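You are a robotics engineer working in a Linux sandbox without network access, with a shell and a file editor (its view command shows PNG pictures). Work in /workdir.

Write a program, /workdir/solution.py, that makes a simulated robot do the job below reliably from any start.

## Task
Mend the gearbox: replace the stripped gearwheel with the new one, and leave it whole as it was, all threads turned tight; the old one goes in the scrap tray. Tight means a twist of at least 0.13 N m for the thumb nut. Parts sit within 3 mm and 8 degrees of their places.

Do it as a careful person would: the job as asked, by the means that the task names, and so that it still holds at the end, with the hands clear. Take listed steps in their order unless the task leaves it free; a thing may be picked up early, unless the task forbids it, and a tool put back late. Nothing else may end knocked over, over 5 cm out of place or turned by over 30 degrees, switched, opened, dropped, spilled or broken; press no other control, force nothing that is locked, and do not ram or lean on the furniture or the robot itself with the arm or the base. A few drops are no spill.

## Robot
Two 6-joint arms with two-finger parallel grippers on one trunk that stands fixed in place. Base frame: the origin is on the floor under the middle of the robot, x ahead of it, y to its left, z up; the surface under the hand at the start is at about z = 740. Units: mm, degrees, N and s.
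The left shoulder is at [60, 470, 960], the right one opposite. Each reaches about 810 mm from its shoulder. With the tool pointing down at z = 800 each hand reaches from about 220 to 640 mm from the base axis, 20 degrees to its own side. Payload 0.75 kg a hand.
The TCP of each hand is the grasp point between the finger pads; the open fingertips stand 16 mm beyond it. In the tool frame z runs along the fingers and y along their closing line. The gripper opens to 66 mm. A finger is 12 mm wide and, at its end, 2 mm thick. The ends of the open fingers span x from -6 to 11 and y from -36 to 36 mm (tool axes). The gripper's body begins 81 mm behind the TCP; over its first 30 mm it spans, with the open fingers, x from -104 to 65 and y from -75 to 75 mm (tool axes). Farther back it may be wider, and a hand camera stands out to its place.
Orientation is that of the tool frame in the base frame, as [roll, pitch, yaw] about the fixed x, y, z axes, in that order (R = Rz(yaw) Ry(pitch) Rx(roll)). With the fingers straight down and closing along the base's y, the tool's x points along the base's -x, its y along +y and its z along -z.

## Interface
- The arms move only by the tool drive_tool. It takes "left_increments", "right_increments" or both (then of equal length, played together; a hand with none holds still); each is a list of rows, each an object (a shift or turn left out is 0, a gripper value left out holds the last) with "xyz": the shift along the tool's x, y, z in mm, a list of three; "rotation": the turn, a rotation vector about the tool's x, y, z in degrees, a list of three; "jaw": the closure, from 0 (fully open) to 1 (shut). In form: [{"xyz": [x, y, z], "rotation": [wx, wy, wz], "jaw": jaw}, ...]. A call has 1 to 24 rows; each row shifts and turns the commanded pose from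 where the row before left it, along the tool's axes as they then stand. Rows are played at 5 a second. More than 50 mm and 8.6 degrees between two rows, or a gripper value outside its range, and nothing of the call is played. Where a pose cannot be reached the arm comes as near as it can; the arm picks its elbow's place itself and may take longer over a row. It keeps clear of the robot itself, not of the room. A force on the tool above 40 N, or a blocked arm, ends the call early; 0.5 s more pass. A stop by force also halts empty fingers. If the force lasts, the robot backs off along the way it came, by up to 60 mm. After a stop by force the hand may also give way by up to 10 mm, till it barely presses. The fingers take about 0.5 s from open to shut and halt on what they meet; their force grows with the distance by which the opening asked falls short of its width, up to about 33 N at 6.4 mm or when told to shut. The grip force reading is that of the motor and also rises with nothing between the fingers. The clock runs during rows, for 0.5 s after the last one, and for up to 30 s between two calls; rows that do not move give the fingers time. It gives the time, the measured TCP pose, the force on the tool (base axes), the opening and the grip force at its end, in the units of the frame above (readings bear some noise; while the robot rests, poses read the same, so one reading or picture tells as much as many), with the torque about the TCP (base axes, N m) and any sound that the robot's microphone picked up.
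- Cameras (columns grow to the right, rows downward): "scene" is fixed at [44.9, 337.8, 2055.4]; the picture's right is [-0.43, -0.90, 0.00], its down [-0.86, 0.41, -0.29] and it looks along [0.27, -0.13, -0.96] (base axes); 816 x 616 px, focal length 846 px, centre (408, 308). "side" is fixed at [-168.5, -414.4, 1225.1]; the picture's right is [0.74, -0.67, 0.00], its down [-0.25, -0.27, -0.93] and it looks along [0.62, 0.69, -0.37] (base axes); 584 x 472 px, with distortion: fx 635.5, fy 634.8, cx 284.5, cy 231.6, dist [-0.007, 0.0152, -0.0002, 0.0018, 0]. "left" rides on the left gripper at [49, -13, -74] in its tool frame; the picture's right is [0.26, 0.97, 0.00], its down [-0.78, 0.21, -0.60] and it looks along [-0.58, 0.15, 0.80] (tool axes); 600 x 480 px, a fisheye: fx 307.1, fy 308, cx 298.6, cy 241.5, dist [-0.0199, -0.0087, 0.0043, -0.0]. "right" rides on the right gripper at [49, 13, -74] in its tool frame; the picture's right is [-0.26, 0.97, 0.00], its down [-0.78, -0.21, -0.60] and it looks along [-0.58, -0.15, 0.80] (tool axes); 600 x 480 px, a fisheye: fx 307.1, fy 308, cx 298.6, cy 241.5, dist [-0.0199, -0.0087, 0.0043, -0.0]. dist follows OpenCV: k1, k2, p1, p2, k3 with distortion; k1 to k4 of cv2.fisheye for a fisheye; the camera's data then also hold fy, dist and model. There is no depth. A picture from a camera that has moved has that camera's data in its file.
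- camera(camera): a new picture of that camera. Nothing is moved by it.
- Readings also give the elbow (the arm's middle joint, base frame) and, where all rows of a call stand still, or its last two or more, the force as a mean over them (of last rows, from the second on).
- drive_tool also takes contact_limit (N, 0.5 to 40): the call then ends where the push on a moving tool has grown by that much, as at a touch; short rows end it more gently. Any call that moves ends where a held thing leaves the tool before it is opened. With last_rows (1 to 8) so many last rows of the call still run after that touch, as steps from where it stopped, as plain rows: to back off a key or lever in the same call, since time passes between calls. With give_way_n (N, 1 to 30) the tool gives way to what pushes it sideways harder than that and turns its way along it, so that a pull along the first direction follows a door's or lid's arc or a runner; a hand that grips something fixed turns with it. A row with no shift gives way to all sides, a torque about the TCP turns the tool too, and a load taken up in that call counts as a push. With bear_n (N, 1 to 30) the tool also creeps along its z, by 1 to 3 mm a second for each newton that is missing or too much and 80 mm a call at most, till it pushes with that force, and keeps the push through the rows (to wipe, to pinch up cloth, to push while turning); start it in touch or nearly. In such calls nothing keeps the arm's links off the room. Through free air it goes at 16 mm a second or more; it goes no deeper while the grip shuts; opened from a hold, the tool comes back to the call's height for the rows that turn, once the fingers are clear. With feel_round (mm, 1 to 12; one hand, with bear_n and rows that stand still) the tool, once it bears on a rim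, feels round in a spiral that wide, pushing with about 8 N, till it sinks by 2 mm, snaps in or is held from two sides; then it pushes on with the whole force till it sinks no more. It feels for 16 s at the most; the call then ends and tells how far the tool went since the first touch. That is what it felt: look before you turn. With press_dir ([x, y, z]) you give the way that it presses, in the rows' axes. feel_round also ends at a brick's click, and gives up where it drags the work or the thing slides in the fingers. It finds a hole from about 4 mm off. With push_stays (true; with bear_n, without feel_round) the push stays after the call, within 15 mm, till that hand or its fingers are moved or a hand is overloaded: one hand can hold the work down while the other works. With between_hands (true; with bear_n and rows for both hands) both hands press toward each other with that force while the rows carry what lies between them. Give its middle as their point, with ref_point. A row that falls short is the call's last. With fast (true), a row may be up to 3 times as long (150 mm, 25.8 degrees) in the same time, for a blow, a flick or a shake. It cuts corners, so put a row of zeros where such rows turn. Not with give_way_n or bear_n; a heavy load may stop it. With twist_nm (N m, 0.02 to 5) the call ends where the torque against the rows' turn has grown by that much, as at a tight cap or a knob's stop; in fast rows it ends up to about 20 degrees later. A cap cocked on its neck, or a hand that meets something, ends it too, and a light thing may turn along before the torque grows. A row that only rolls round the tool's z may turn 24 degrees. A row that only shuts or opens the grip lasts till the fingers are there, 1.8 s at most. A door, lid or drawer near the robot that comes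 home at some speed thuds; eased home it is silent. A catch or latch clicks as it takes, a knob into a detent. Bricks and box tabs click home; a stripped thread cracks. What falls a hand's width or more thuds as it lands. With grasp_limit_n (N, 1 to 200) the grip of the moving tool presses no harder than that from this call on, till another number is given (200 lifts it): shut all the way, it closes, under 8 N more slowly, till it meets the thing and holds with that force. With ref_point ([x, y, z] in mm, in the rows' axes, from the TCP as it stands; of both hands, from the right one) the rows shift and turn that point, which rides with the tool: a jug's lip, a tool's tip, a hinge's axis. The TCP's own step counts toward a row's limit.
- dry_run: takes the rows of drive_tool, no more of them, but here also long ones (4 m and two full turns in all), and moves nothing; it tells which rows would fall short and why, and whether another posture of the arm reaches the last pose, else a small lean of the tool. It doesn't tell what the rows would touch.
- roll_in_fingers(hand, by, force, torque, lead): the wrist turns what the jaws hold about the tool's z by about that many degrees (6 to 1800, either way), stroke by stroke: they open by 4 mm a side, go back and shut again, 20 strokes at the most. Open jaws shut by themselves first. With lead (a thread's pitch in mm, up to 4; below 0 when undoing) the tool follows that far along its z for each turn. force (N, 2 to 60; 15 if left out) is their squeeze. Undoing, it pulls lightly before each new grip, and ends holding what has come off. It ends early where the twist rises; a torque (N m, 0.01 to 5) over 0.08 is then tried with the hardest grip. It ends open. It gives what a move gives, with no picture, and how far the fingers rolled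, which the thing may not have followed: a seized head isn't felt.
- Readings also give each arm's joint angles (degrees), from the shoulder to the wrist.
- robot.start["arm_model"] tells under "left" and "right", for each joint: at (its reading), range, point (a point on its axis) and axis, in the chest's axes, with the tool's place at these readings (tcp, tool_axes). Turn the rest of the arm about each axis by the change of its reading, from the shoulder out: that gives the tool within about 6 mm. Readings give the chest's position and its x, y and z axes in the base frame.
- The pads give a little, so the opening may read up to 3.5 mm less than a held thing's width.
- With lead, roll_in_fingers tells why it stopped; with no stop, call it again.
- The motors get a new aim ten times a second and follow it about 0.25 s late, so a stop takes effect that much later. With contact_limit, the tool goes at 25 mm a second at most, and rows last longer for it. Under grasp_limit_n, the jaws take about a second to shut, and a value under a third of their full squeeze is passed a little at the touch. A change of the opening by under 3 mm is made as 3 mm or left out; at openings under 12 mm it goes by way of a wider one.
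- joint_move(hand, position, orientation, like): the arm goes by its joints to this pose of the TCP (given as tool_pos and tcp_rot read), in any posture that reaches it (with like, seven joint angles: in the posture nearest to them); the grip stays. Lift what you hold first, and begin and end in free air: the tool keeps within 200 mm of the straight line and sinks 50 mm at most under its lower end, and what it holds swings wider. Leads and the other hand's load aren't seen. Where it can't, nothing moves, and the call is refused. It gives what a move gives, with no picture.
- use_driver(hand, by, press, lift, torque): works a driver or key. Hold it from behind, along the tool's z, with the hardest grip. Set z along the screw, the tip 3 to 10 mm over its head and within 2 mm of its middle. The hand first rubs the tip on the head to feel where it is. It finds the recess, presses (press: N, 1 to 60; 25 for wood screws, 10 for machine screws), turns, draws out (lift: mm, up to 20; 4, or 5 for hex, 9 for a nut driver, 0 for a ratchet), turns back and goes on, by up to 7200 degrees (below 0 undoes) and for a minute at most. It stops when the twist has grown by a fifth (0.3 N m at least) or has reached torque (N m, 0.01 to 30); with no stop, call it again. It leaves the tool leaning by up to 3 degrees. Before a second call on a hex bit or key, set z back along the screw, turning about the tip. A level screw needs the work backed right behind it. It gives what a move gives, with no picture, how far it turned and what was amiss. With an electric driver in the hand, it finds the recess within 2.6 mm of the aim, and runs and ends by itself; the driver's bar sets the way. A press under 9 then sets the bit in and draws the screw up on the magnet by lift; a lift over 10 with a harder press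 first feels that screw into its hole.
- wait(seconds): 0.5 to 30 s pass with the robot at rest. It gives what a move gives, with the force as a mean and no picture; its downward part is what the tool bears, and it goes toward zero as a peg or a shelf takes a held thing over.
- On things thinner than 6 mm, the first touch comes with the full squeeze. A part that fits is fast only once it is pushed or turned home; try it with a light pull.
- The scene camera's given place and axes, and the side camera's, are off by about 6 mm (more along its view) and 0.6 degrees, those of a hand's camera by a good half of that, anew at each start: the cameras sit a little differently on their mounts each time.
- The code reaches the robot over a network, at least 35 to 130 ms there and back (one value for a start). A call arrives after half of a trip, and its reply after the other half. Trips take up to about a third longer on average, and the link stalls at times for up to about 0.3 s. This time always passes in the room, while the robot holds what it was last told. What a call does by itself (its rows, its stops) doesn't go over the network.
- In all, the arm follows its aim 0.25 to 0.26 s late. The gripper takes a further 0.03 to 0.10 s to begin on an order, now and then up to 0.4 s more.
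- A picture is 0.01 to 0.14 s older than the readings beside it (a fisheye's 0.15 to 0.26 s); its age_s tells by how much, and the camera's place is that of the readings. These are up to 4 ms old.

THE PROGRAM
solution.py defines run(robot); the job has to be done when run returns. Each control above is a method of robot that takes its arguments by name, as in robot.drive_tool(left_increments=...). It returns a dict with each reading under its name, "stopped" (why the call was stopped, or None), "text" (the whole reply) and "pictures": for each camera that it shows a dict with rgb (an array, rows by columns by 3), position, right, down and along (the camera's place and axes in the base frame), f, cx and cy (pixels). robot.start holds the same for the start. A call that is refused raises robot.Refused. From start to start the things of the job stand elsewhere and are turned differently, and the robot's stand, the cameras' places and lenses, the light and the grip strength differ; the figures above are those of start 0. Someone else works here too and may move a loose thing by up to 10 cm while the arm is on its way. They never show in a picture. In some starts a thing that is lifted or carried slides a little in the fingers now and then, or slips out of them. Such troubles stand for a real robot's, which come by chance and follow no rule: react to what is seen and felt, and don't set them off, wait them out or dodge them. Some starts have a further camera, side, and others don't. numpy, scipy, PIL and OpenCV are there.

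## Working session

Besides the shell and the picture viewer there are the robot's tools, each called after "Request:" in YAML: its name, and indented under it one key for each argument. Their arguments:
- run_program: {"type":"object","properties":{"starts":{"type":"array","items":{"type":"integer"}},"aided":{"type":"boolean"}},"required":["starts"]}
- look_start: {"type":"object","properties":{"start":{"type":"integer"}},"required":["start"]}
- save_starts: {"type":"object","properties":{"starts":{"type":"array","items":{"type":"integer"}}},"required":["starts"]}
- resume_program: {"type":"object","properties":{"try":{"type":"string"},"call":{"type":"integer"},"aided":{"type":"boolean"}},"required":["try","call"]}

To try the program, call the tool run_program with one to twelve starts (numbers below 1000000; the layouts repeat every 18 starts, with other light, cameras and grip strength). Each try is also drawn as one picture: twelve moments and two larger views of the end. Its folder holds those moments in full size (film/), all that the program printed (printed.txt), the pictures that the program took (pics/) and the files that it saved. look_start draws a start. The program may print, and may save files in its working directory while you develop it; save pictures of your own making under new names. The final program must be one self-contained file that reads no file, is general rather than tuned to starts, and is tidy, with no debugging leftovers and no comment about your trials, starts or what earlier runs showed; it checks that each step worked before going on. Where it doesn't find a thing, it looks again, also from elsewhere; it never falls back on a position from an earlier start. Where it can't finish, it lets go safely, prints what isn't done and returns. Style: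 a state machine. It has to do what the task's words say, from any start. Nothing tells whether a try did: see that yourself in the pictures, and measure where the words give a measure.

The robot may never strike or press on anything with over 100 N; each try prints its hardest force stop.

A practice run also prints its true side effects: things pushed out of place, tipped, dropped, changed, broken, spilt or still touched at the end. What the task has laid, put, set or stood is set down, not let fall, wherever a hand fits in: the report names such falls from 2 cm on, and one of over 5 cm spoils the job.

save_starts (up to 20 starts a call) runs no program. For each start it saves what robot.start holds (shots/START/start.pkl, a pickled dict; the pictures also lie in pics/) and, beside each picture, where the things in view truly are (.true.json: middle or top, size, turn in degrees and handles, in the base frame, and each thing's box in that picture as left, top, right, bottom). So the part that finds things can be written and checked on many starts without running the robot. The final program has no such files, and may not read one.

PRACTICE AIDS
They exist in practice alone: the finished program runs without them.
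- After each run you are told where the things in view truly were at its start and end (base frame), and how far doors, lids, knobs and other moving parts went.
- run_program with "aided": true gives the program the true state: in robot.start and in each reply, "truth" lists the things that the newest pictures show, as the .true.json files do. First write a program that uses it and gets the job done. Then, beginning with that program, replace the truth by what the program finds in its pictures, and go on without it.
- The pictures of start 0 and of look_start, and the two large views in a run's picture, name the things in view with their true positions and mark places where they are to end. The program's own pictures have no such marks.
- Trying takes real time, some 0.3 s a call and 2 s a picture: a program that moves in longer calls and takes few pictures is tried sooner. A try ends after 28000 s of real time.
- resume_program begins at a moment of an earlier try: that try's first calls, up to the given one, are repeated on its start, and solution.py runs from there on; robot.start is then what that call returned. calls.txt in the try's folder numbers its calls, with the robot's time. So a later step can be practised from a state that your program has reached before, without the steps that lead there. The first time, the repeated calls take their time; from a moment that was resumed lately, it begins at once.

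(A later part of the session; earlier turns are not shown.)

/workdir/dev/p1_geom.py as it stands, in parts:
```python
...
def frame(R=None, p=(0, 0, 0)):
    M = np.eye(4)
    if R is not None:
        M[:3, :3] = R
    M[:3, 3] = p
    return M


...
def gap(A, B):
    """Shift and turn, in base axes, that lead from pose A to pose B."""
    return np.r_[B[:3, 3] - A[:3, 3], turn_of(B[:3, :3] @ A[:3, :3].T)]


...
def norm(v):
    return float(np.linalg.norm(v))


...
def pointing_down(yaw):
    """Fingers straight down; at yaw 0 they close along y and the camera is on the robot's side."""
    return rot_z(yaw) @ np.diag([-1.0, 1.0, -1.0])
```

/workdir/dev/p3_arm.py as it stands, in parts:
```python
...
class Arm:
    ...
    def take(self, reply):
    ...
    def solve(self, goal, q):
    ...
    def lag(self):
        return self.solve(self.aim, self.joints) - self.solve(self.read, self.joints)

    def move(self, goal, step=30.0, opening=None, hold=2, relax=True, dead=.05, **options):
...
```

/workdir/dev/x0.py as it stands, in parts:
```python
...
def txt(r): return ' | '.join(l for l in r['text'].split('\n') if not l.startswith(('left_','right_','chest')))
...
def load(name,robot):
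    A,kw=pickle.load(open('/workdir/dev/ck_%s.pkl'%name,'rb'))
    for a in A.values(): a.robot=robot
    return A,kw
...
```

View /workdir/start0/pics/000_scene.png

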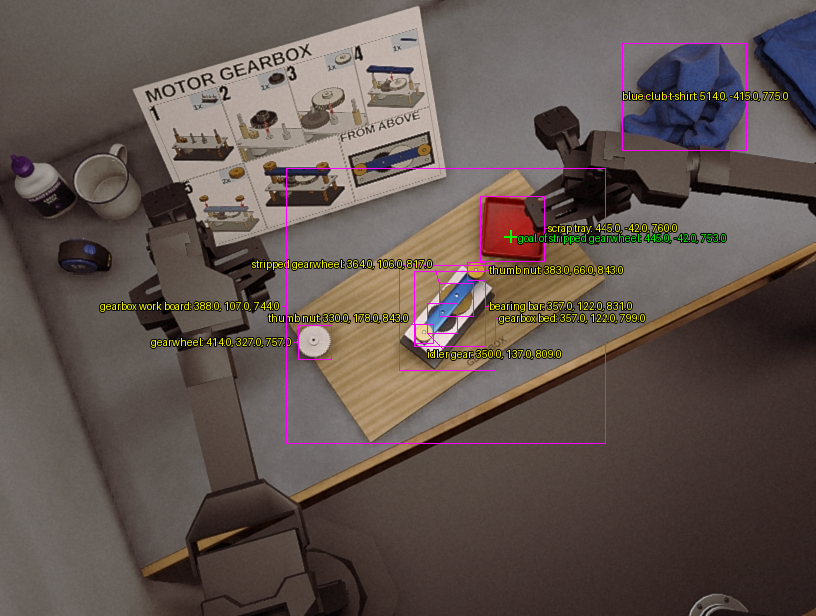

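```bash
cd /workdir; cat runs/006_start0/calls.txt | cut -c1-150; cat runs/008_start0/printed.txt | head -60; cat runs/009_start0/printed.txt | head -70; python3 -c "
import json;print(json.dumps(json.load(open('shots/0/pics/000_scene.true.json')))[:5000])" ; ls shots/0/pics
```

```text
1 0.1 s camera
2 0.3 s camera
3 0.6 s camera
4 3.5 s drive_tool
5 3.6 s camera
6 7.1 s drive_tool
7 7.2 s camera
8 8.6 s drive_tool
9 9.6 s drive_tool
10 10.6 s drive_tool
11 10.7 s camera
12 11.7 s drive_tool
13 12.7 s drive_tool
14 13.7 s drive_tool
15 13.7 s camera
16 14.7 s drive_tool
17 15.7 s drive_tool
18 16.7 s drive_tool
19 16.8 s camera
20 18.2 s drive_tool
21 18.3 s camera
22 19.5 s drive_tool
23 20.7 s drive_tool
24 21.8 s drive_tool
25 23.0 s drive_tool
26 23.1 s camera
27 26.3 s drive_tool
28 26.3 s camera
29 27.3 s drive_tool
30 30.7 s drive_tool
31 32.8 s drive_tool
32 36.1 s drive_tool
33 36.2 s camera
34 37.4 s drive_tool
35 40.8 s drive_tool
36 42.2 s drive_tool
37 45.6 s drive_tool
38 45.6 s camera
39 46.8 s drive_tool
40 50.2 s drive_tool
41 51.8 s drive_tool
42 55.2 s drive_tool
43 55.3 s camera
44 56.3 s drive_tool
45 59.7 s drive_tool
46 61.2 s drive_tool
47 64.6 s drive_tool
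48 64.7 s camera
49 65.7 s drive_tool
50 69.1 s drive_tool
51 70.5 s drive_tool
52 73.8 s drive_tool
53 73.9 s camera
54 74.0 s camera
start clock: 16.7 | left joints allow a turn about the tool's z of: [80.0, -260.0] w 66.0 0.1 j6 -87.6 [-62.43  -0.08 107.5 ] [-0.2  0.2 -5. ] 904.0
roll clock: 96.5 | fingers rolled: -421.0 | strokes: 4 w 66.0 0.1 j6 171.4 [-56.89  -1.45  94.4 ] [ 0.06 -0.13 -0.11] 948.0
     [('thumb nut', [327.0, 180.0, 844.0], -16.0, 0), ('thumb nut', [382.0, 69.0, 843.0], -64.0, 0), ('gearbox bed', [355.0, 124.0, 799.0], -64.0, 0)]
roll clock: 163.7 | fingers rolled: -118.0 | strokes: 3 w 66.0 0.1 j6 154.2 [-57.29   3.15  78.3 ] [-1.27  1.45 -0.25] 989.0
     [('thumb nut', [339.0, 171.0, 844.0], 119.0, 0), ('thumb nut', [374.0, 290.0, 843.0], 73.0, 0), ('gearbox bed', [357.0, 230.0, 799.0], 73.0, 0)]
roll clock: 211.0 | fingers rolled: 0.0 | strokes: 0 | stopped: the grip shut on nothing w 18.0 15.4 j6 58.3 [-53.3   -5.33  78.4 ] [ 0.88 -0.97  5.08] 17.0
     [('thumb nut', [345.0, 172.0, 844.0], 93.0, 0), ('thumb nut', [376.0, 292.0, 843.0], 76.0, 0), ('gearbox bed', [360.0, 232.0, 799.0], 76.0, 0)]
roll clock: 227.9 | fingers rolled: -61.0 | strokes: 2 | stopped: the grip shut on nothing w 0.0 25.6 j6 140.0 [-40.64 -10.13  82.1 ] [-1.73  1.53  1.22] 28.0
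     [('thumb nut', [327.0, 184.0, 844.0], 164.0, 0), ('thumb nut', [375.0, 298.0, 843.0], 67.0, 0), ('gearbox bed', [351.0, 241.0, 799.0], 67.0, 0)]
roll clock: 230.0 | fingers rolled: 0.0 | strokes: 0 | stopped: the jaws are shut, and hold nothing w 0.0 25.8 j6 140.0 [-40.73 -10.09  82.  ] [-1.67  1.28  1.17] 29.0
     [('thumb nut', [327.0, 184.0, 844.0], 164.0, 0), ('thumb nut', [375.0, 298.0, 843.0], 67.0, 0), ('gearbox bed', [351.0, 241.0, 799.0], 67.0, 0)]
start 16.7  w 66.0 0.1 j6 -87.6 [-62.43  -0.08 107.5 ] [-0.2  0.2 -5. ]
j 19.3  w 36.0 0.1 j6 -162.3 [-60.63  -0.7  109.9 ] [ 0.1  0.  -3. ]
     ([330.0, 178.0, 844.0], -101.0, 0) ([357.0, 122.0, 799.0], -65.0, 0)
row 1 steps farther than a row can; nothing moved
back 28.8  w 36.0 0.1 j6 -161.9 [-59.4   -1.16 111.8 ] [ 2.2 -2.4 -1.7]
     ([330.0, 178.0, 845.0], -136.0, 0) ([357.0, 122.0, 799.0], -64.0, 0)
row 1 steps farther than a row can; nothing moved
back 39.4  w 36.2 0.1 j6 -161.7 [-62.67   5.55 104.4 ] [ 3.7 -1.4  1.2]
     ([315.0, 175.0, 847.0], -165.0, 6) ([349.0, 122.0, 802.0], -63.0, 6)
row 1 steps farther than a row can; nothing moved
back 50.9  w 36.0 0.0 j6 -163.3 [-62.18  -6.16 119.4 ] [ 0.2 -0.7  1.5]
     ([319.0, 179.0, 845.0], -120.0, 0) ([350.0, 125.0, 799.0], -60.0, 0)
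row 1 steps farther than a row can; nothing moved
back 58.4  w 36.0 0.2 j6 -174.2 [-62.95  12.52 105.2 ] [ 2.8 -2.5 -1.8]
     ([312.0, 189.0, 845.0], -112.0, 0) ([349.0, 139.0, 799.0], -53.0, 0)
row 1 steps farther than a row can; nothing moved
back 65.5  w 36.0 0.1 j6 -175.0 [-70.22   1.67 112.7 ] [ 0.8 -1.1 -0.7]
     ([311.0, 189.0, 845.0], 174.0, 0) ([350.0, 141.0, 799.0], -51.0, 0)
row 1 steps farther than a row can; nothing moved
back 77.3  w 35.8 0.0 j6 -161.6 [-61.23  -9.58 105.1 ] [-3.9 -0.8  2.3]
     ([319.0, 202.0, 845.0], -141.0, 0) ([354.0, 151.0, 799.0], -56.0, 0)
row 1 steps farther than a row can; nothing moved
back 89.2  w 36.0 0.1 j6 -163.4 [-57.29   6.68 117.  ] [ 2.4 -2.6 -1.5]
     ([317.0, 201.0, 846.0], -130.0, 2) ([352.0, 150.0, 800.0], -56.0, 2)
row 1 steps farther than a row can; nothing moved
back 100.8  w 36.0 0.1 j6 -161.9 [-67.3    2.74 103.3 ] [ 0.8 -1.5  0.9]
     ([296.0, 205.0, 845.0], -79.0, 0) ([330.0, 153.0, 799.0], -57.0, 0)
row 1 steps farther than a row can; nothing moved
back 112.4  w 36.0 0.1 j6 -162.6 [-62.19  -4.06 116.8 ] [ 2.8 -3.7 -2.7]
     ([296.0, 205.0, 845.0], -79.0, 0) ([330.0, 153.0, 799.0], -57.0, 0)
row 1 steps farther than a row can; nothing moved
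back 123.9  w 36.0 0.1 j6 -162.2 [-63.85   4.22 104.4 ] [-0.9  1.7  1.6]
     ([296.0, 205.0, 845.0], -79.0, 0) ([330.0, 153.0, 799.0], -57.0, 0)
row 1 steps farther than a row can; nothing moved
back 135.7  w 36.0 0.1 j6 -163.2 [-59.96  -5.43 116.8 ] [ 1.9 -2.3 -3.4]
     ([296.0, 205.0, 845.0], -79.0, 0) ([330.0, 153.0, 799.0], -57.0, 0)
row 1 steps farther than a row can; nothing moved
back 147.6  w 36.0 0.0 j6 -161.4 [-64.1    5.33 103.9 ] [-0.4  1.8  0.7]
     ([296.0, 205.0, 845.0], -79.0, 0) ([330.0, 153.0, 799.0], -57.0, 0)
row 1 steps farther than a row can; nothing moved
back 159.0  w 36.0 0.0 j6 -163.5 [-60.96  -4.74 117.4 ] [ 2.6 -3.2 -2.2]
     ([296.0, 205.0, 845.0], -79.0, 0) ([330.0, 153.0, 799.0], -57.0, 0)
row 1 steps farther than a row can; nothing moved
back 170.6  w 36.0 0.1 j6 -161.9 [-62.61   4.97 104.  ] [ 0.5 -0.5  1.3]
     ([296.0, 205.0, 845.0], -79.0, 0) ([330.0, 153.0, 799.0], -57.0, 0)
row 1 steps farther than a row can; nothing moved
back 182.1  w 36.0 0.1 j6 -162.6 [-64.07  -4.06 116.2 ] [ 1.5 -1.6 -3. ]
     ([296.0, 205.0, 845.0], -79.0, 0) ([330.0, 153.0, 799.0], -57.0, 0)
row 1 steps farther than a row can; nothing moved
back 193.7  w 36.0 0.0 j6 -162.3 [-57.25   2.03 108.4 ] [-1.1  2.   0.5]
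     ([296.0, 205.0, 845.0], -79.0, 0) ([330.0, 153.0, 799.0], -57.0, 0)
row 1 steps farther than a row can; nothing moved
back 205.3  w 36.0 0.1 j6 -163.3 [-65.36   0.73 113.8 ] [ 2.8 -2.2 -2.9]
up 207.4  w 36.0 0.0 j6 -161.8 [-59.04  -2.99 133.  ] [ 0.  -0.5 -4.8]
     ([296.0, 205.0, 845.0], -79.0, 0) ([330.0, 153.0, 799.0], -57.0, 0)
{"time_s": 0.0, "things": [{"name": "gearbox bed", "centre": [357.0, 122.0, 799.0], "size": [156.0, 72.0, 101.0], "yaw": -65.0, "tilt": 0, "foot_top_z": [749.0, 850.0], "box": [399, 265, 495, 370]}, {"name": "idler gear", "centre": [350.0, 137.0, 809.0], "size": [43.0, 43.0, 21.0], "yaw": -65.0, "tilt": 0, "foot_top_z": [799.0, 820.0], "box": [427, 303, 457, 333]}, {"name": "gearwheel", "centre": [414.0, 327.0, 757.0], "size": [49.0, 49.0, 16.0], "yaw": 135.0, "tilt": 0, "foot_top_z": [749.0, 765.0], "box": [298, 325, 331, 359]}, {"name": "bearing bar", "centre": [357.0, 122.0, 831.0], "size": [146.0, 22.0, 10.0], "yaw": -65.0, "tilt": 0, "foot_top_z": [826.0, 836.0], "box": [414, 271, 485, 346]}, {"name": "thumb nut", "centre": [330.0, 178.0, 843.0], "size": [26.0, 26.0, 14.0], "yaw": -65.0, "tilt": 0, "foot_top_z": [836.0, 850.0], "box": [415, 324, 433, 343]}, {"name": "thumb nut", "centre": [383.0, 66.0, 843.0], "size": [26.0, 26.0, 14.0], "yaw": -65.0, "tilt": 0, "foot_top_z": [836.0, 850.0], "box": [467, 262, 485, 280]}, {"name": "stripped gearwheel", "centre": [364.0, 106.0, 817.0], "size": [49.0, 49.0, 16.0], "yaw": -65.0, "tilt": 0, "foot_top_z": [809.0, 825.0], "box": [439, 283, 473, 316]}, {"name": "scrap", "top": [445.0, -42.0, 753.0], "size": [94.0, 94.0], "yaw": 149.0}, {"name": "scrap tray", "centre": [445.0, -42.0, 760.0], "size": [100.0, 100.0, 22.0], "yaw": 149.0, "tilt": 0, "foot_top_z": [749.0, 771.0], "box": [480, 196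, 544, 261]}, {"name": "gearbox work board", "centre": [388.0, 107.0, 744.0], "size": [460.0, 240.0, 9.0], "yaw": -81.0, "tilt": 0, "foot_top_z": [740.0, 749.0], "box": [286, 168, 605, 443]}, {"name": "blue club t-shirt", "centre": [514.0, -415.0, 775.0], "corners": [[399.0, -385.0, 743.0], [565.0, -501.0, 799.0], [611.0, -417.0, 771.0], [496.0, -292.0, 745.0]], "top_z": 843.0, "own_corners": [[539.0, -474.0, 741.0], [491.0, -424.0, 741.0], [525.0, -309.0, 741.0], [553.0, -390.0, 741.0]], "lies_open": 0.17, "neck": [536.0, -399.0, 817.0], "box": [622, 43, 746, 150]}]}
000_left.json
000_left.png
000_left.true.json
000_right.json
000_right.png
000_right.true.json
000_scene.json
000_scene.png
000_scene.true.json
000_side.json
000_side.png
000_side.true.json
```

```bash
cd /workdir; python3 -c "
import pickle,numpy as np
np.set_printoptions(precision=2,suppress=True,linewidth=220,sign=' ',floatmode='fixed')
L=pickle.load(open('runs/010_start3/log.pkl','rb'))
for h in('left','right'):
  for l in [l for l in L if l[0]==h and l[1]=='h2']:
    print(h[0],l[2],l[3][:5],l[4][:5],l[5][:5],l[6][:5],l[7])
"
```

```text
l 0 [  6.61  22.00  -5.80  -0.01 -17.13] [ 0.08 -0.05  0.65 -0.03 -0.02] [ 0.00  0.00  0.00  0.03  0.00] [-0.08 -0.59  0.23  0.01 -1.14] [ 1.80 -1.60  0.50]
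l 1 [-0.08  0.05 -0.65  0.03  0.02] [-0.14 -0.02 -0.14 -0.00  0.16] [ 0.12  0.02  0.00  0.00 -0.16] [ 0.06 -0.57  0.37 -0.02 -1.30] [-5.90  5.90 -2.00]
l 2 [ 0.14  0.02  0.14  0.00 -0.16] [-0.03 -0.04 -0.06 -0.03 -0.04] [ 0.03  0.04  0.06  0.03  0.05] [-0.03 -0.55  0.43  0.01 -1.09] [-0.80  1.90 -0.40]
l 0 [-2.91 -1.07 -2.28  0.03  3.48] [-0.16  0.31  0.09 -0.04 -0.09] [ 0.00 -0.31  0.00  0.04  0.00] [ 0.10 -0.90  0.28  0.03 -1.05] [ 2.20 -1.40 -0.70]
l 1 [ 0.16 -0.31 -0.09  0.04  0.09] [ 0.19  0.21  0.15  0.09 -0.32] [-0.12 -0.21 -0.15 -0.09  0.18] [-0.08 -0.80  0.13 -0.11 -0.74] [-0.90  1.40 -1.60]
l 2 [-0.19 -0.21 -0.15 -0.09  0.31] [-0.11  0.12 -0.08 -0.04  0.06] [ 0.11 -0.12  0.08  0.05 -0.06] [ 0.14 -0.71  0.37  0.03 -0.98] [ 0.40 -0.70 -0.30]
l 0 [-0.45  0.39  3.55  0.03 -4.02] [ 0.02 -0.09  0.04 -0.01 -0.09] [ 0.00  0.09  0.00  0.00  0.00] [ 0.02 -0.50  0.25 -0.01 -0.83] [-1.00  1.60 -1.70]
l 1 [-0.02  0.09 -0.04  0.01  0.08] [ 0.04 -0.07  0.01  0.07 -0.02] [-0.04  0.07 -0.01 -0.07  0.02] [-0.02 -0.52  0.24 -0.09 -0.81] [-2.30  1.30 -1.20]
l 2 [-0.04  0.07 -0.01 -0.07  0.02] [ 0.03  0.19 -0.05 -0.06  0.07] [-0.04 -0.19  0.05  0.07 -0.08] [-0.02 -0.78  0.30  0.05 -0.91] [-0.50  1.70 -0.70]
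l 0 [ 2.45 -3.79  5.23  0.08 -1.67] [ 0.11  0.14 -0.16  0.10  0.06] [ 0.00  0.00  0.00 -0.10  0.00] [-0.09 -0.73  0.40 -0.11 -0.89] [ 2.80 -3.40 -0.10]
l 1 [-0.11 -0.14  0.16 -0.10 -0.06] [-0.04  0.14 -0.04  0.00 -0.10] [ 0.04 -0.14  0.04 -0.00  0.10] [-0.06 -0.87  0.45 -0.02 -0.79] [ 6.60 -5.70  0.90]
l 2 [ 0.04 -0.14  0.04 -0.00  0.10] [-0.03  0.10 -0.02  0.04  0.36] [ 0.03 -0.10  0.02 -0.04 -0.18] [-0.07 -0.83  0.42 -0.06 -1.25] [-0.90  0.40 -1.30]
l 0 [-0.25  3.30 -7.32 -0.04  3.58] [-0.14 -0.17  0.26 -0.00 -0.08] [ 0.00  0.00  0.00  0.00  0.00] [ 0.05 -0.55  0.15 -0.02 -0.99] [-0.70  1.10 -1.40]
l 1 [ 0.14  0.17 -0.25  0.00  0.08] [ 0.07 -0.07  0.19 -0.10 -0.16] [-0.07  0.06 -0.19  0.10  0.16] [-0.03 -0.49 -0.04  0.08 -0.83] [-2.70  3.20 -1.70]
l 2 [-0.07  0.06 -0.19  0.10  0.16] [ 0.06 -0.05  0.12 -0.10 -0.11] [-0.06  0.05 -0.12  0.10  0.11] [-0.01 -0.51  0.03  0.08 -0.88] [-1.20  1.90 -1.00]
r 0 [ -7.90  32.70 -25.84  -0.23  -7.68] [-0.06  0.36  0.04  0.08  0.03] [ 0.00  0.00  0.00 -0.08  0.00] [ 0.16 -0.97  0.82 -0.30 -1.10] [ 5.10  5.30  2.00]
r 1 [ 0.06 -0.37 -0.04 -0.08 -0.03] [ 0.18  0.26  0.11 -0.04 -0.09] [-0.12 -0.26 -0.11  0.04  0.09] [-0.02 -1.23  0.71 -0.18 -1.02] [ 3.90  4.60 -0.20]
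r 2 [-0.18 -0.26 -0.10  0.04  0.08] [ 0.20  0.20  0.34  0.02 -0.17] [-0.12 -0.20 -0.28 -0.02  0.17] [-0.10 -1.17  0.48 -0.24 -0.93] [ 7.60  9.60  0.40]
r 0 [-0.43  2.75 -6.69 -0.01  3.57] [ 0.11  0.92 -1.21 -0.08  0.60] [ 0.00  0.00  0.00  0.08  0.00] [-0.09 -1.90  1.97 -0.14 -1.70] [ 7.80  9.90  1.30]
r 1 [-0.11 -0.92  1.21  0.08 -0.59] [ 0.02  0.04  0.43  0.06 -0.20] [-0.02 -0.04  0.00 -0.06  0.00] [-0.11 -1.94  1.55 -0.28 -1.51] [  9.20  11.90   2.00]
r 2 [-0.02 -0.05 -0.41 -0.06  0.18] [ 0.03 -0.31  0.25  0.02 -0.16] [-0.03  0.31 -0.25 -0.02  0.16] [-0.12 -1.59  1.30 -0.24 -1.35] [-1.80 -3.00 -2.60]
r 0 [ 0.38  2.35 -4.33 -0.02  2.18] [-0.11 -0.62  0.17  0.00  0.04] [ 0.00  0.00  0.00 -0.00  0.00] [ 0.02 -1.28  1.39 -0.22 -1.55] [-4.10 -6.50 -2.10]
r 1 [ 0.11  0.62 -0.16 -0.00 -0.04] [ 0.14 -0.36 -0.15 -0.07 -0.03] [-0.12  0.35  0.17  0.07  0.02] [-0.12 -0.93  1.55 -0.15 -1.53] [ -9.20 -12.90  -2.40]
r 2 [-0.14  0.35  0.17  0.07  0.02] [ 0.12  0.19 -0.17 -0.02  0.07] [-0.12 -0.19  0.16  0.02 -0.07] [-0.12 -1.47  1.55 -0.19 -1.61] [-4.60 -7.00 -2.50]
r 0 [-0.34  1.51 -3.03  0.03  1.41] [-0.00  0.45 -0.87  0.08  0.54] [ 0.00  0.00  0.00 -0.08  0.00] [ 0.00 -1.75  2.30 -0.30 -2.11] [-7.20 -9.70 -3.00]
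r 1 [ 0.00 -0.46  0.89 -0.08 -0.55] [ 0.01  0.09  0.84 -0.13 -0.75] [-0.01 -0.09  0.00  0.13  0.00] [-0.01 -1.83  1.44 -0.09 -1.35] [ 0.30  1.40 -2.50]
r 2 [-0.01 -0.09 -0.84  0.13  0.75] [-0.00 -0.05 -0.16  0.20  0.24] [ 0.00  0.06  0.00 -0.18  0.00] [ 0.01 -1.69  1.60 -0.42 -1.60] [-3.40 -5.00 -2.90]
r 0 [-0.42 -0.12  1.27 -0.20 -1.17] [ 0.00  0.03  0.10  0.00 -0.12] [ 0.00 -0.03  0.00 -0.00  0.00] [-0.00 -1.77  1.50 -0.24 -1.47] [ 1.40  3.30 -0.40]
r 1 [-0.00 -0.03 -0.09 -0.00  0.12] [-0.01  0.15  0.12 -0.12 -0.19] [ 0.01 -0.14 -0.12  0.13  0.18] [ 0.01 -1.89  1.38 -0.11 -1.27] [ 7.30  8.90  0.00]
r 2 [ 0.01 -0.14 -0.12  0.13  0.20] [ 0.00  0.01  0.54  0.07 -0.42] [-0.00 -0.01 -0.28 -0.07  0.18] [-0.00 -1.75  0.95 -0.30 -1.02] [ 11.30  14.00   0.70]
```

```bash
cd /workdir; cat > solution.py <<'E'
import sys;sys.path.insert(0,'/workdir/dev')
from x0 import *
import p3_arm,time
def run(robot):
    s=robot.start;rng=np.random.default_rng(0);log=[];t0=time.time()
    for h,ps in(('left',((400,110,930),(420,20,930))),('right',((400,-30,930),))):
        a=Arm(robot,h,s)
        for p in ps:
            r=a.take(robot.joint_move(hand=h,position=list(p),orientation=[180,0,180]))
            a.aim=frame(pointing_down(0),p);a.slack[:]=0
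            print(txt(r),gap(a.aim,a.read),a.lag(),a.joints,a.solve(a.read,a.joints))
            E=[]
            for k in range(6):
                g=frame(pointing_down(rng.uniform(-30,30)),p+rng.uniform(-12,12,3));e=[]
                for i in range(3):
                    q0=a.solve(a.read,a.joints);a.move(g);d=gap(g,a.pose);e+=[norm(d[:2]),abs(d[2]),norm(d[3:])]
                    qg=a.solve(g,q0);log.append(dict(h=h,i=i,want=qg-q0,err=a.solve(a.read,q0)-qg,slack=a.slack,lag=a.lag(),F=a.force,M=a.reply[h+'_moment'],aim=a.aim,read=a.read,q=a.joints,t=a.reply['clock']))
                E.append(e)
            print(h,p,np.sqrt(np.mean(np.square(E),0)))
        r=robot.dry_run(**{h+'_increments':[{'xyz':[0,300,0]}]});print(r['text'])
        robot.joint_move(hand=h,position=[350,300 if h=='left' else -300,1000],orientation=[180,0,180])
    print('real',t0,time.time())
    pickle.dump((log,s['arm_model']),open('log.pkl','wb'))
E
```

```text
(no output)
```

Request:
run_program:
  starts: [3,0,2]
  aided: true

```text
start 3: the program ran to its end; ended at 89 s after 61 calls; force stops 0; side effects: none; picture: runs/011_start3/film.png
truly, at the start (base frame, mm): gearbox bed middle [337.0, 58.0, 799.0], turned -82.0 degrees; idler gear middle [335.0, 75.0, 809.0], turned -82.0 degrees; gearwheel middle [460.0, 145.0, 757.0], turned 149.0 degrees; bearing bar middle [337.0, 58.0, 831.0], turned -82.0 degrees; thumb nut middle [329.0, 120.0, 843.0], turned -82.0 degrees; thumb nut middle [346.0, -3.0, 843.0], turned -82.0 degrees; stripped gearwheel middle [340.0, 42.0, 817.0], turned -82.0 degrees; scrap top [417.0, -159.0, 753.0], turned 156.0 degrees; scrap tray middle [417.0, -159.0, 760.0], turned 156.0 degrees; gearbox work board middle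 [391.0, -10.0, 744.0], turned -82.0 degrees; gearbox leaflet middle [702.0, 39.0, 873.0], turned -95.0 degrees
truly, at the end (base frame, mm): gearbox bed middle [337.0, 58.0, 799.0], turned -82.0 degrees; idler gear middle [335.0, 75.0, 809.0], turned -82.0 degrees; gearwheel middle [460.0, 145.0, 757.0], turned 149.0 degrees; bearing bar middle [337.0, 58.0, 831.0], turned -82.0 degrees; thumb nut middle [329.0, 120.0, 843.0], turned -82.0 degrees; thumb nut middle [346.0, -3.0, 843.0], turned -82.0 degrees; stripped gearwheel middle [340.0, 42.0, 817.0], turned -82.0 degrees; scrap top [417.0, -159.0, 753.0], turned 156.0 degrees; scrap tray middle [417.0, -159.0, 760.0], turned 156.0 degrees; blue club t-shirt middle [464.0, -465.0, 775.0], its own corners (two of the hem, then the upper outer ends) [[488.0, -525.0, 741.0], [441.0, -474.0, 741.0], [475.0, -359.0, 741.0], [503.0, -440.0, 741.0]], the middle of its top edge [486.0, -449.0, 817.0], 17% lying open; gearbox work board middle [391.0, -10.0, 744.0], turned -82.0 degrees
clock: 1.2 [-3.7   4.7  -7.1   0.9   0.9  -0.31] [ 0.07 -0.01 -1.38 -0.03  0.12  0.39] [46.6 29.9 73.1  0.  78.3 46.2] [46.56 29.96 73.05  0.06 78.29 46.19]
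left (400, 110, 930) [1.18 4.04 0.46 0.78 4.1  0.48 0.57 3.23 0.4 ]
clock: 30.0 [ 0.2  1.  -6.2  0.8  0.6 -0.1] [ 0.07 -1.37  1.48  0.03 -1.09  0.18] [51.3 56.3 24.8  0.  99.9 51.1] [ 51.27  56.44  24.48  -0.   100.1   51.12]
left (420, 20, 930) [2.37 6.73 0.99 3.35 4.93 0.43 1.96 3.05 0.8 ]
every row is in reach
clock: 60.0 [-2.4  -2.9  -8.3  -1.1   1.1   0.11] [ 0.06 -0.56 -0.56 -0.19 -0.42  0.17] [52.3 46.1 44.6  0.2 90.9 52.2] [52.24 46.18 44.46  0.23 90.92 52.08]
right (400, -30, 930) [1.22 2.92 0.28 0.94 2.14 0.28 0.8  1.22 0.22]
right hand would fall short: row 1 (row 1: the arm is stretched; short by 271.0 mm and 0.0 degrees; no clear posture reaches the last pose from here)
real 1798210528.8134346 1798210559.3331587

start 0: the program crashed; ended at 29 s after 20 calls; force stops 0; side effects: none; picture: runs/011_start0/film.png
truly, at the start (base frame, mm): gearbox bed middle [357.0, 122.0, 799.0], turned -65.0 degrees; idler gear middle [350.0, 137.0, 809.0], turned -65.0 degrees; gearwheel middle [414.0, 327.0, 757.0], turned 135.0 degrees; bearing bar middle [357.0, 122.0, 831.0], turned -65.0 degrees; thumb nut middle [330.0, 178.0, 843.0], turned -65.0 degrees; thumb nut middle [383.0, 66.0, 843.0], turned -65.0 degrees; stripped gearwheel middle [364.0, 106.0, 817.0], turned -65.0 degrees; scrap top [445.0, -42.0, 753.0], turned 149.0 degrees; scrap tray middle [445.0, -42.0, 760.0], turned 149.0 degrees; gearbox work board middle [388.0, 107.0, 744.0], turned -81.0 degrees; blue club t-shirt middle [514.0, -415.0, 775.0], its own corners (two of the hem, then the upper outer ends) [[539.0, -474.0, 741.0], [491.0, -424.0, 741.0], [525.0, -309.0, 741.0], [553.0, -390.0, 741.0]], the middle of its top edge [536.0, -399.0, 817.0], 17%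 lying open
truly, at the end (base frame, mm): gearbox bed middle [357.0, 122.0, 799.0], turned -65.0 degrees; idler gear middle [350.0, 137.0, 809.0], turned -65.0 degrees; gearwheel middle [414.0, 327.0, 757.0], turned 135.0 degrees; bearing bar middle [357.0, 122.0, 831.0], turned -65.0 degrees; thumb nut middle [330.0, 178.0, 843.0], turned -65.0 degrees; thumb nut middle [383.0, 66.0, 843.0], turned -65.0 degrees; stripped gearwheel middle [364.0, 106.0, 817.0], turned -65.0 degrees; scrap top [445.0, -42.0, 753.0], turned 149.0 degrees; gearbox work board middle [388.0, 107.0, 744.0], turned -81.0 degrees; scrap tray middle [445.0, -42.0, 760.0], turned 149.0 degrees; gearbox leaflet middle [704.0, 207.0, 873.0], turned -97.0 degrees; blue club t-shirt middle [514.0, -415.0, 775.0], its own corners (two of the hem, then the upper outer ends) [[539.0, -474.0, 741.0], [491.0, -424.0, 741.0], [525.0, -309.0, 741.0], [553.0, -390.0, 741.0]], the middle of its top edge [536.0, -399.0, 817.0], 17% lying open
clock: 1.5 [-4.2   2.8  -7.6   0.9   1.1  -0.41] [-0.06 -0.35 -0.91 -0.18 -0.15  0.38] [46.7 30.3 72.6  0.2 78.6 46.2] [46.7  30.32 72.54  0.21 78.58 46.2 ]
left (400, 110, 930) [1.75 4.76 0.61 0.85 4.22 0.56 1.45 4.72 0.59]
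Traceback (most recent call last):
  File "solution.py", line 9, in run
    r=a.take(robot.joint_move(hand=h,position=list(p),orientation=[180,0,180]))
             ~~~~~~~~~~~~~~~~^^^^^^^^^^^^^^^^^^^^^^^^^^^^^^^^^^^^^^^^^^^^^^^^^
Refused: it found no way there; nothing moved

start 2: the program ran to its end; ended at 94 s after 61 calls; force stops 0; side effects: none; picture: runs/011_start2/film.png
truly, at the start (base frame, mm): gearbox bed middle [351.0, 24.0, 799.0], turned -75.0 degrees; idler gear middle [346.0, 41.0, 809.0], turned -75.0 degrees; gearwheel middle [490.0, 141.0, 757.0], turned -158.0 degrees; bearing bar middle [351.0, 24.0, 831.0], turned -75.0 degrees; thumb nut middle [334.0, 84.0, 843.0], turned -75.0 degrees; thumb nut middle [367.0, -35.0, 843.0], turned -75.0 degrees; stripped gearwheel middle [355.0, 8.0, 817.0], turned -75.0 degrees; scrap top [417.0, -156.0, 753.0], turned -91.0 degrees; scrap tray middle [417.0, -156.0, 760.0], turned -91.0 degrees; gearbox work board middle [381.0, 13.0, 744.0], turned -91.0 degrees
truly, at the end (base frame, mm): gearbox bed middle [351.0, 24.0, 799.0], turned -75.0 degrees; idler gear middle [346.0, 41.0, 809.0], turned -75.0 degrees; gearwheel middle [490.0, 141.0, 757.0], turned -158.0 degrees; bearing bar middle [351.0, 24.0, 831.0], turned -75.0 degrees; thumb nut middle [334.0, 84.0, 843.0], turned -75.0 degrees; thumb nut middle [367.0, -35.0, 843.0], turned -75.0 degrees; stripped gearwheel middle [355.0, 8.0, 817.0], turned -75.0 degrees; scrap top [417.0, -156.0, 753.0], turned -91.0 degrees; scrap tray middle [417.0, -156.0, 760.0], turned -91.0 degrees; blue club t-shirt middle [464.0, -465.0, 775.0], its own corners (two of the hem, then the upper outer ends) [[488.0,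 -525.0, 741.0], [441.0, -474.0, 741.0], [475.0, -359.0, 741.0], [503.0, -440.0, 741.0]], the middle of its top edge [486.0, -449.0, 817.0], 17% lying open; gearbox work board middle [381.0, 13.0, 744.0], turned -91.0 degrees; gearbox leaflet middle [665.0, 92.0, 873.0], turned -95.0 degrees; tape measure middle [650.0, 554.0, 773.0], turned -115.0 degrees
clock: 1.2 [-3.    5.4  -7.4   1.    1.1   0.19] [ 0.22 -0.17 -1.17 -0.11 -0.14  0.06] [46.4 30.1 72.8  0.2 78.5 46.5] [46.42 30.11 72.84  0.15 78.55 46.53]
left (400, 110, 930) [1.54 4.2  0.51 0.83 4.09 0.47 1.29 3.8  0.41]
clock: 31.3 [-0.8  1.8 -9.2  0.8  0.6 -0.2] [ 0.04 -0.21 -1.38  0.04  0.58  0.25] [51.3 55.3 27.2  0.  98.5 51. ] [51.31 55.19 27.48 -0.   98.35 51.06]
left (420, 20, 930) [2.4  3.93 0.54 2.8  4.99 0.36 2.32 5.17 0.47]
every row is in reach
clock: 63.2 [-1.3  -4.2  -8.6  -1.    0.9   0.21] [ 0.19 -0.21 -1.27 -0.09  0.13  0.4 ] [52.1 45.8 45.1  0.1 90.4 51.8] [52.11 45.78 45.24  0.13 90.34 51.85]
right (400, -30, 930) [1.02 4.19 0.41 0.64 1.79 0.15 0.66 2.55 0.24]
right hand would fall short: row 1 (row 1: the arm is stretched; short by 271.0 mm and 0.0 degrees; no clear posture reaches the last pose from here)
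real 1798210528.775168 1798210563.0821486
```

```bash
cd /workdir; python3 -c "
import pickle,numpy as np,sys
sys.path.insert(0,'dev')
from p1_geom import *
np.set_printoptions(precision=2,suppress=True,linewidth=220,sign=' ',floatmode='fixed')
L,m=pickle.load(open('runs/011_start3/log.pkl','rb'))
for l in L[:36]:
    print(l['h'][0],l['i'],'want',l['want'][[0,1,2,4]],'err',l['err'][[0,1,2,4]],'sl',l['slack'][[0,1,2,4]],'lag',l['lag'][[0,1,2,4]],l['F'],gap(l['aim'],l['read'])[:3])
print(m['left'])
"
```

```text
l 0 want [ 1.40  1.44 -1.57 -1.15] err [ 0.14  1.00 -0.75  0.19] sl [ 0.00 -0.75  0.00  0.00] lag [-0.06 -1.00 -0.64 -0.08] [-3.80  3.20 -2.20] [ -2.94   2.60 -12.10]
l 1 want [-0.14 -1.00  0.75 -0.19] err [ 0.00  0.90 -0.14 -0.19] sl [-0.00 -0.75  0.00  0.18] lag [-0.07 -1.16 -0.50  0.11] [ 0.70 -0.30 -0.30] [ -2.31   1.69 -12.70]
l 2 want [-0.00 -0.90  0.14  0.18] err [-0.01  0.81 -0.15 -0.02] sl [ 0.01 -0.75  0.15  0.02] lag [-0.05 -1.22 -0.35 -0.05] [ 3.30 -3.90  0.20] [ -2.35   1.49 -12.44]
l 0 want [-2.35 -1.41 -2.16  2.92] err [-0.10  0.58  0.26 -0.26] sl [ 0.00 -0.58  0.00  0.00] lag [ 0.04 -1.05 -0.76  0.19] [-0.50  0.80 -1.70] [ -2.18   2.24 -13.12]
l 1 want [ 0.10 -0.58 -0.26  0.26] err [ 0.18  0.60  0.05  0.06] sl [-0.12 -0.60 -0.05 -0.07] lag [-0.14 -1.07 -0.80  0.12] [-2.70  2.80 -2.60] [ -3.11   1.90 -13.56]
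l 2 want [-0.18 -0.60 -0.05 -0.07] err [-0.06  0.57 -0.18  0.10] sl [ 0.07 -0.57  0.18 -0.11] lag [ 0.04 -1.04 -0.57  0.08] [-1.10  1.30 -2.70] [ -1.87   1.85 -12.06]
l 0 want [-0.38 -0.48  3.43 -3.44] err [ 0.02  0.38 -0.44  0.28] sl [ 0.00 -0.38  0.00  0.00] lag [-0.04 -0.85 -0.32 -0.10] [ 0.40 -1.30 -0.40] [-1.48  1.88 -9.05]
l 1 want [-0.02 -0.38  0.44 -0.28] err [ 0.01  0.32  0.27 -0.24] sl [-0.01 -0.32 -0.27  0.18] lag [-0.05 -0.79 -0.58  0.14] [-1.30  0.00 -0.60] [-2.18  1.79 -9.88]
l 2 want [-0.02 -0.33 -0.26  0.23] err [ 0.03  0.33 -0.09  0.10] sl [-0.03 -0.34  0.09 -0.10] lag [-0.07 -0.81 -0.23 -0.14] [ 3.70 -3.60  1.70] [-2.14  0.85 -8.18]
l 0 want [ 1.96 -3.30  4.27 -1.33] err [-0.00  0.51  0.24 -0.25] sl [ 0.00  0.00  0.00  0.00] lag [-0.04 -0.98 -0.55  0.21] [ 3.20 -2.50  0.10] [ -1.76   1.88 -11.11]
l 1 want [ 0.00 -0.51 -0.24  0.25] err [-0.00  0.19 -0.08  0.33] sl [ 0.00 -0.19  0.08 -0.18] lag [-0.03 -1.17 -0.47 -0.13] [-0.30 -0.30 -2.10] [ -2.61   2.16 -12.36]
l 2 want [ 0.00 -0.19  0.08 -0.33] err [-0.03  0.11 -0.05  0.06] sl [ 0.03 -0.11  0.05 -0.06] lag [-0.01 -1.10 -0.51 -0.01] [ 0.80 -0.50 -0.40] [ -2.27   2.05 -11.87]
l 0 want [-0.19  2.88 -6.14  3.13] err [-0.04  0.16 -0.19  0.31] sl [ 0.04  0.00  0.00  0.00] lag [ 0.00 -1.15 -0.36 -0.25] [-3.00  2.10 -1.90] [ -1.79   2.46 -11.90]
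l 1 want [ 0.04 -0.16  0.18 -0.30] err [-0.03 -0.22  0.37 -0.46] sl [ 0.03  0.23 -0.28  0.18] lag [-0.00 -0.92 -0.73  0.21] [-0.50  0.20 -2.60] [ -2.10   2.08 -11.86]
l 2 want [ 0.03  0.22 -0.36  0.46] err [-0.01 -0.11  0.10  0.20] sl [ 0.01  0.11 -0.09  0.00] lag [-0.03 -1.04 -0.55 -0.18] [-0.50  1.80 -1.70] [ -2.39   2.55 -11.92]
l 0 want [ 0.16 -2.91  3.91 -1.17] err [-0.06 -0.02 -0.16  0.05] sl [ 0.06  0.00  0.00  0.00] lag [ 0.03 -1.13 -0.30 -0.23] [ 1.70 -1.70 -0.60] [ -1.72   1.84 -11.16]
l 1 want [ 0.06  0.02  0.16 -0.05] err [-0.04 -0.04  0.08 -0.03] sl [ 0.04  0.04 -0.08  0.04] lag [ 0.01 -1.09 -0.37 -0.19] [ 3.60 -4.00  1.70] [ -1.85   2.04 -11.17]
l 2 want [ 0.04  0.04 -0.08  0.03] err [-0.03 -0.10  0.20 -0.19] sl [ 0.00  0.00  0.00  0.00] lag [-0.01 -1.02 -0.50 -0.04] [ 3.50 -2.60  0.50] [ -1.85   2.04 -11.27]
l 0 want [-0.47 -6.85  9.77 -3.92] err [-0.03 -0.37  2.33 -1.18] sl [ 0.00  0.00  0.00  0.00] lag [ 0.09 -1.01 -0.84  0.08] [-7.30  8.30 -2.80] [ -1.12   2.44 -14.31]
l 1 want [ 0.03  0.37 -2.31  1.17] err [ 0.09  0.02 -0.09  0.18] sl [-0.09 -0.02  0.00  0.00] lag [ 0.00 -1.03 -0.74 -0.11] [-7.10  8.60 -3.80] [ -1.04   2.61 -14.11]
l 2 want [-0.09 -0.01  0.07 -0.17] err [ 0.07  0.07 -0.52  0.26] sl [-0.07 -0.08  0.28 -0.18] lag [ 0.03 -1.09 -0.20 -0.38] [-7.80 10.30 -3.50] [ -0.66   2.14 -11.82]
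l 0 want [-0.09  4.27 -5.06  0.97] err [ 0.12 -0.23  0.98 -0.65] sl [-0.12  0.00  0.00  0.00] lag [-0.02 -0.79 -1.43  0.44] [ 2.70 -1.60  0.20] [ -2.31   1.79 -15.39]
l 1 want [-0.12  0.24 -0.99  0.66] err [ 0.00  0.07 -0.54  0.21] sl [-0.00 -0.09  0.00  0.00] lag [ 0.09 -0.88 -0.84  0.20] [ 2.30 -1.90  1.90] [ -0.17   2.37 -13.22]
l 2 want [-0.00 -0.06  0.53 -0.19] err [ 0.06  0.04 -0.29  0.11] sl [-0.06 -0.05  0.28 -0.11] lag [ 0.03 -0.84 -0.54  0.08] [-2.80  2.80 -0.90] [ -0.50   1.60 -11.25]
l 0 want [ 0.06  2.72 -4.73  2.15] err [ 0.09 -0.05  0.50 -0.24] sl [-0.09  0.00  0.00  0.00] lag [ 0.01 -0.80 -1.21  0.36] [ 3.80 -4.80  0.30] [ -1.27   1.87 -14.36]
l 1 want [-0.09 -0.01 -0.40  0.17] err [ 0.05  0.13  0.18  0.00] sl [-0.05 -0.22 -0.01 -0.11] lag [ 0.04 -1.02 -1.22  0.25] [ 2.50 -2.80 -0.10] [ -1.42   2.37 -16.62]
l 2 want [-0.05 -0.14 -0.15 -0.02] err [ 0.08  0.58 -0.85  0.31] sl [-0.08 -0.61  0.28 -0.18] lag [ 0.01 -1.41 -0.32  0.02] [-0.30  0.80 -1.30] [ -0.42   1.47 -15.92]
l 0 want [-1.01 -3.93  7.13 -3.25] err [ 0.02  1.11 -0.40  0.43] sl [ 0.00  0.00  0.00  0.00] lag [ 0.07 -1.91 -0.19 -0.22] [-1.70  3.40 -3.50] [ -1.08   2.24 -20.13]
l 1 want [-0.02 -1.10  0.39 -0.42] err [ 0.02  0.14  0.27 -0.39] sl [-0.02 -0.15 -0.24  0.00] lag [ 0.05 -2.06 -0.43  0.15] [ 13.90 -17.20   1.90] [ -0.12   1.95 -22.97]
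l 2 want [-0.02 -0.15 -0.24  0.38] err [ 0.03 -0.20  0.13  0.14] sl [-0.03  0.18 -0.10  0.00] lag [ 0.04 -1.72 -0.30 -0.00] [  9.60 -12.80   2.10] [ -0.77   1.34 -18.82]
l 0 want [ 1.54 -1.09  2.43 -1.42] err [ 0.18 -0.50  0.33  0.01] sl [ 0.00  0.48  0.00  0.00] lag [-0.10 -1.42 -0.49 -0.04] [-4.70  5.00 -4.50] [ -2.29   0.86 -16.79]
l 1 want [-0.18  0.49 -0.31 -0.02] err [-0.23 -0.28 -0.62  0.18] sl [ 0.12  0.28  0.28 -0.18] lag [ 0.12 -1.62  0.13 -0.22] [ 6.60 -6.90  1.20] [  0.45   1.59 -15.56]
l 2 want [ 0.23  0.29  0.61 -0.18] err [-0.06 -0.47  0.42 -0.03] sl [ 0.06  0.46  0.00  0.02] lag [ 0.06 -1.44 -0.55 -0.02] [-4.50  4.70 -3.00] [ -0.94   2.12 -17.34]
l 0 want [ -0.45  14.83 -30.00  14.50] err [ 0.00 -8.42 14.80 -7.53] sl [ 0.00  0.00  0.00  0.00] lag [-0.00 -2.30  2.46 -1.51] [ 2.60 -4.50  0.50] [  0.04   0.43 -10.79]
l 1 want [-0.00  0.96  0.32  0.05] err [ 0.03 -0.63  2.81 -1.17] sl [-0.03  0.58 -0.28  0.18] lag [-0.04 -1.73 -0.24 -0.40] [-3.40  3.60 -2.40] [ -2.67   1.44 -18.76]
l 2 want [-0.03 -1.02  0.45 -0.85] err [ 0.02 -0.92  0.29 -0.29] sl [-0.02  0.75 -0.24  0.00] lag [-0.02 -1.41 -0.20 -0.32] [-5.10  6.10 -2.40] [ -1.36   1.35 -15.46]
{'at': [41.7, 11.45, 0.0, 80.28, 0.01, 89.19, 41.51], 'range': [[-175.0, 175.0], [-104.0, 70.0], [0.0, 0.0], [2.0, 178.0], [-175.0, 175.0], [-105.0, 126.0], [-175.0, 175.0]], 'point': [[60.0, 470.0, -48.0], [60.0, 470.0, 0.0], [60.0, 470.0, 0.0], [148.1, 391.5, 282.2], [297.3, 258.6, 276.2], [371.9, 192.1, 273.1], [370.7, 193.2, 168.4]], 'axis': [[0.0, 0.0, -1.0], [0.6652, 0.7466, 0.0], [0.0, 0.0, 0.0], [0.6652, 0.7466, 0.0], [-0.7463, 0.6649, 0.0302], [0.6652, 0.7466, -0.0003], [0.0122, -0.0105, 0.9999]], 'slides': [False, False, False, False, False, False, False], 'tcp': [369.6, 194.2, 73.4], 'tool_axes': [[-0.9999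, 0.0025, 0.0114], [0.0026, 0.9999, 0.0105], [-0.0114, 0.0105, -0.9999]]}
```

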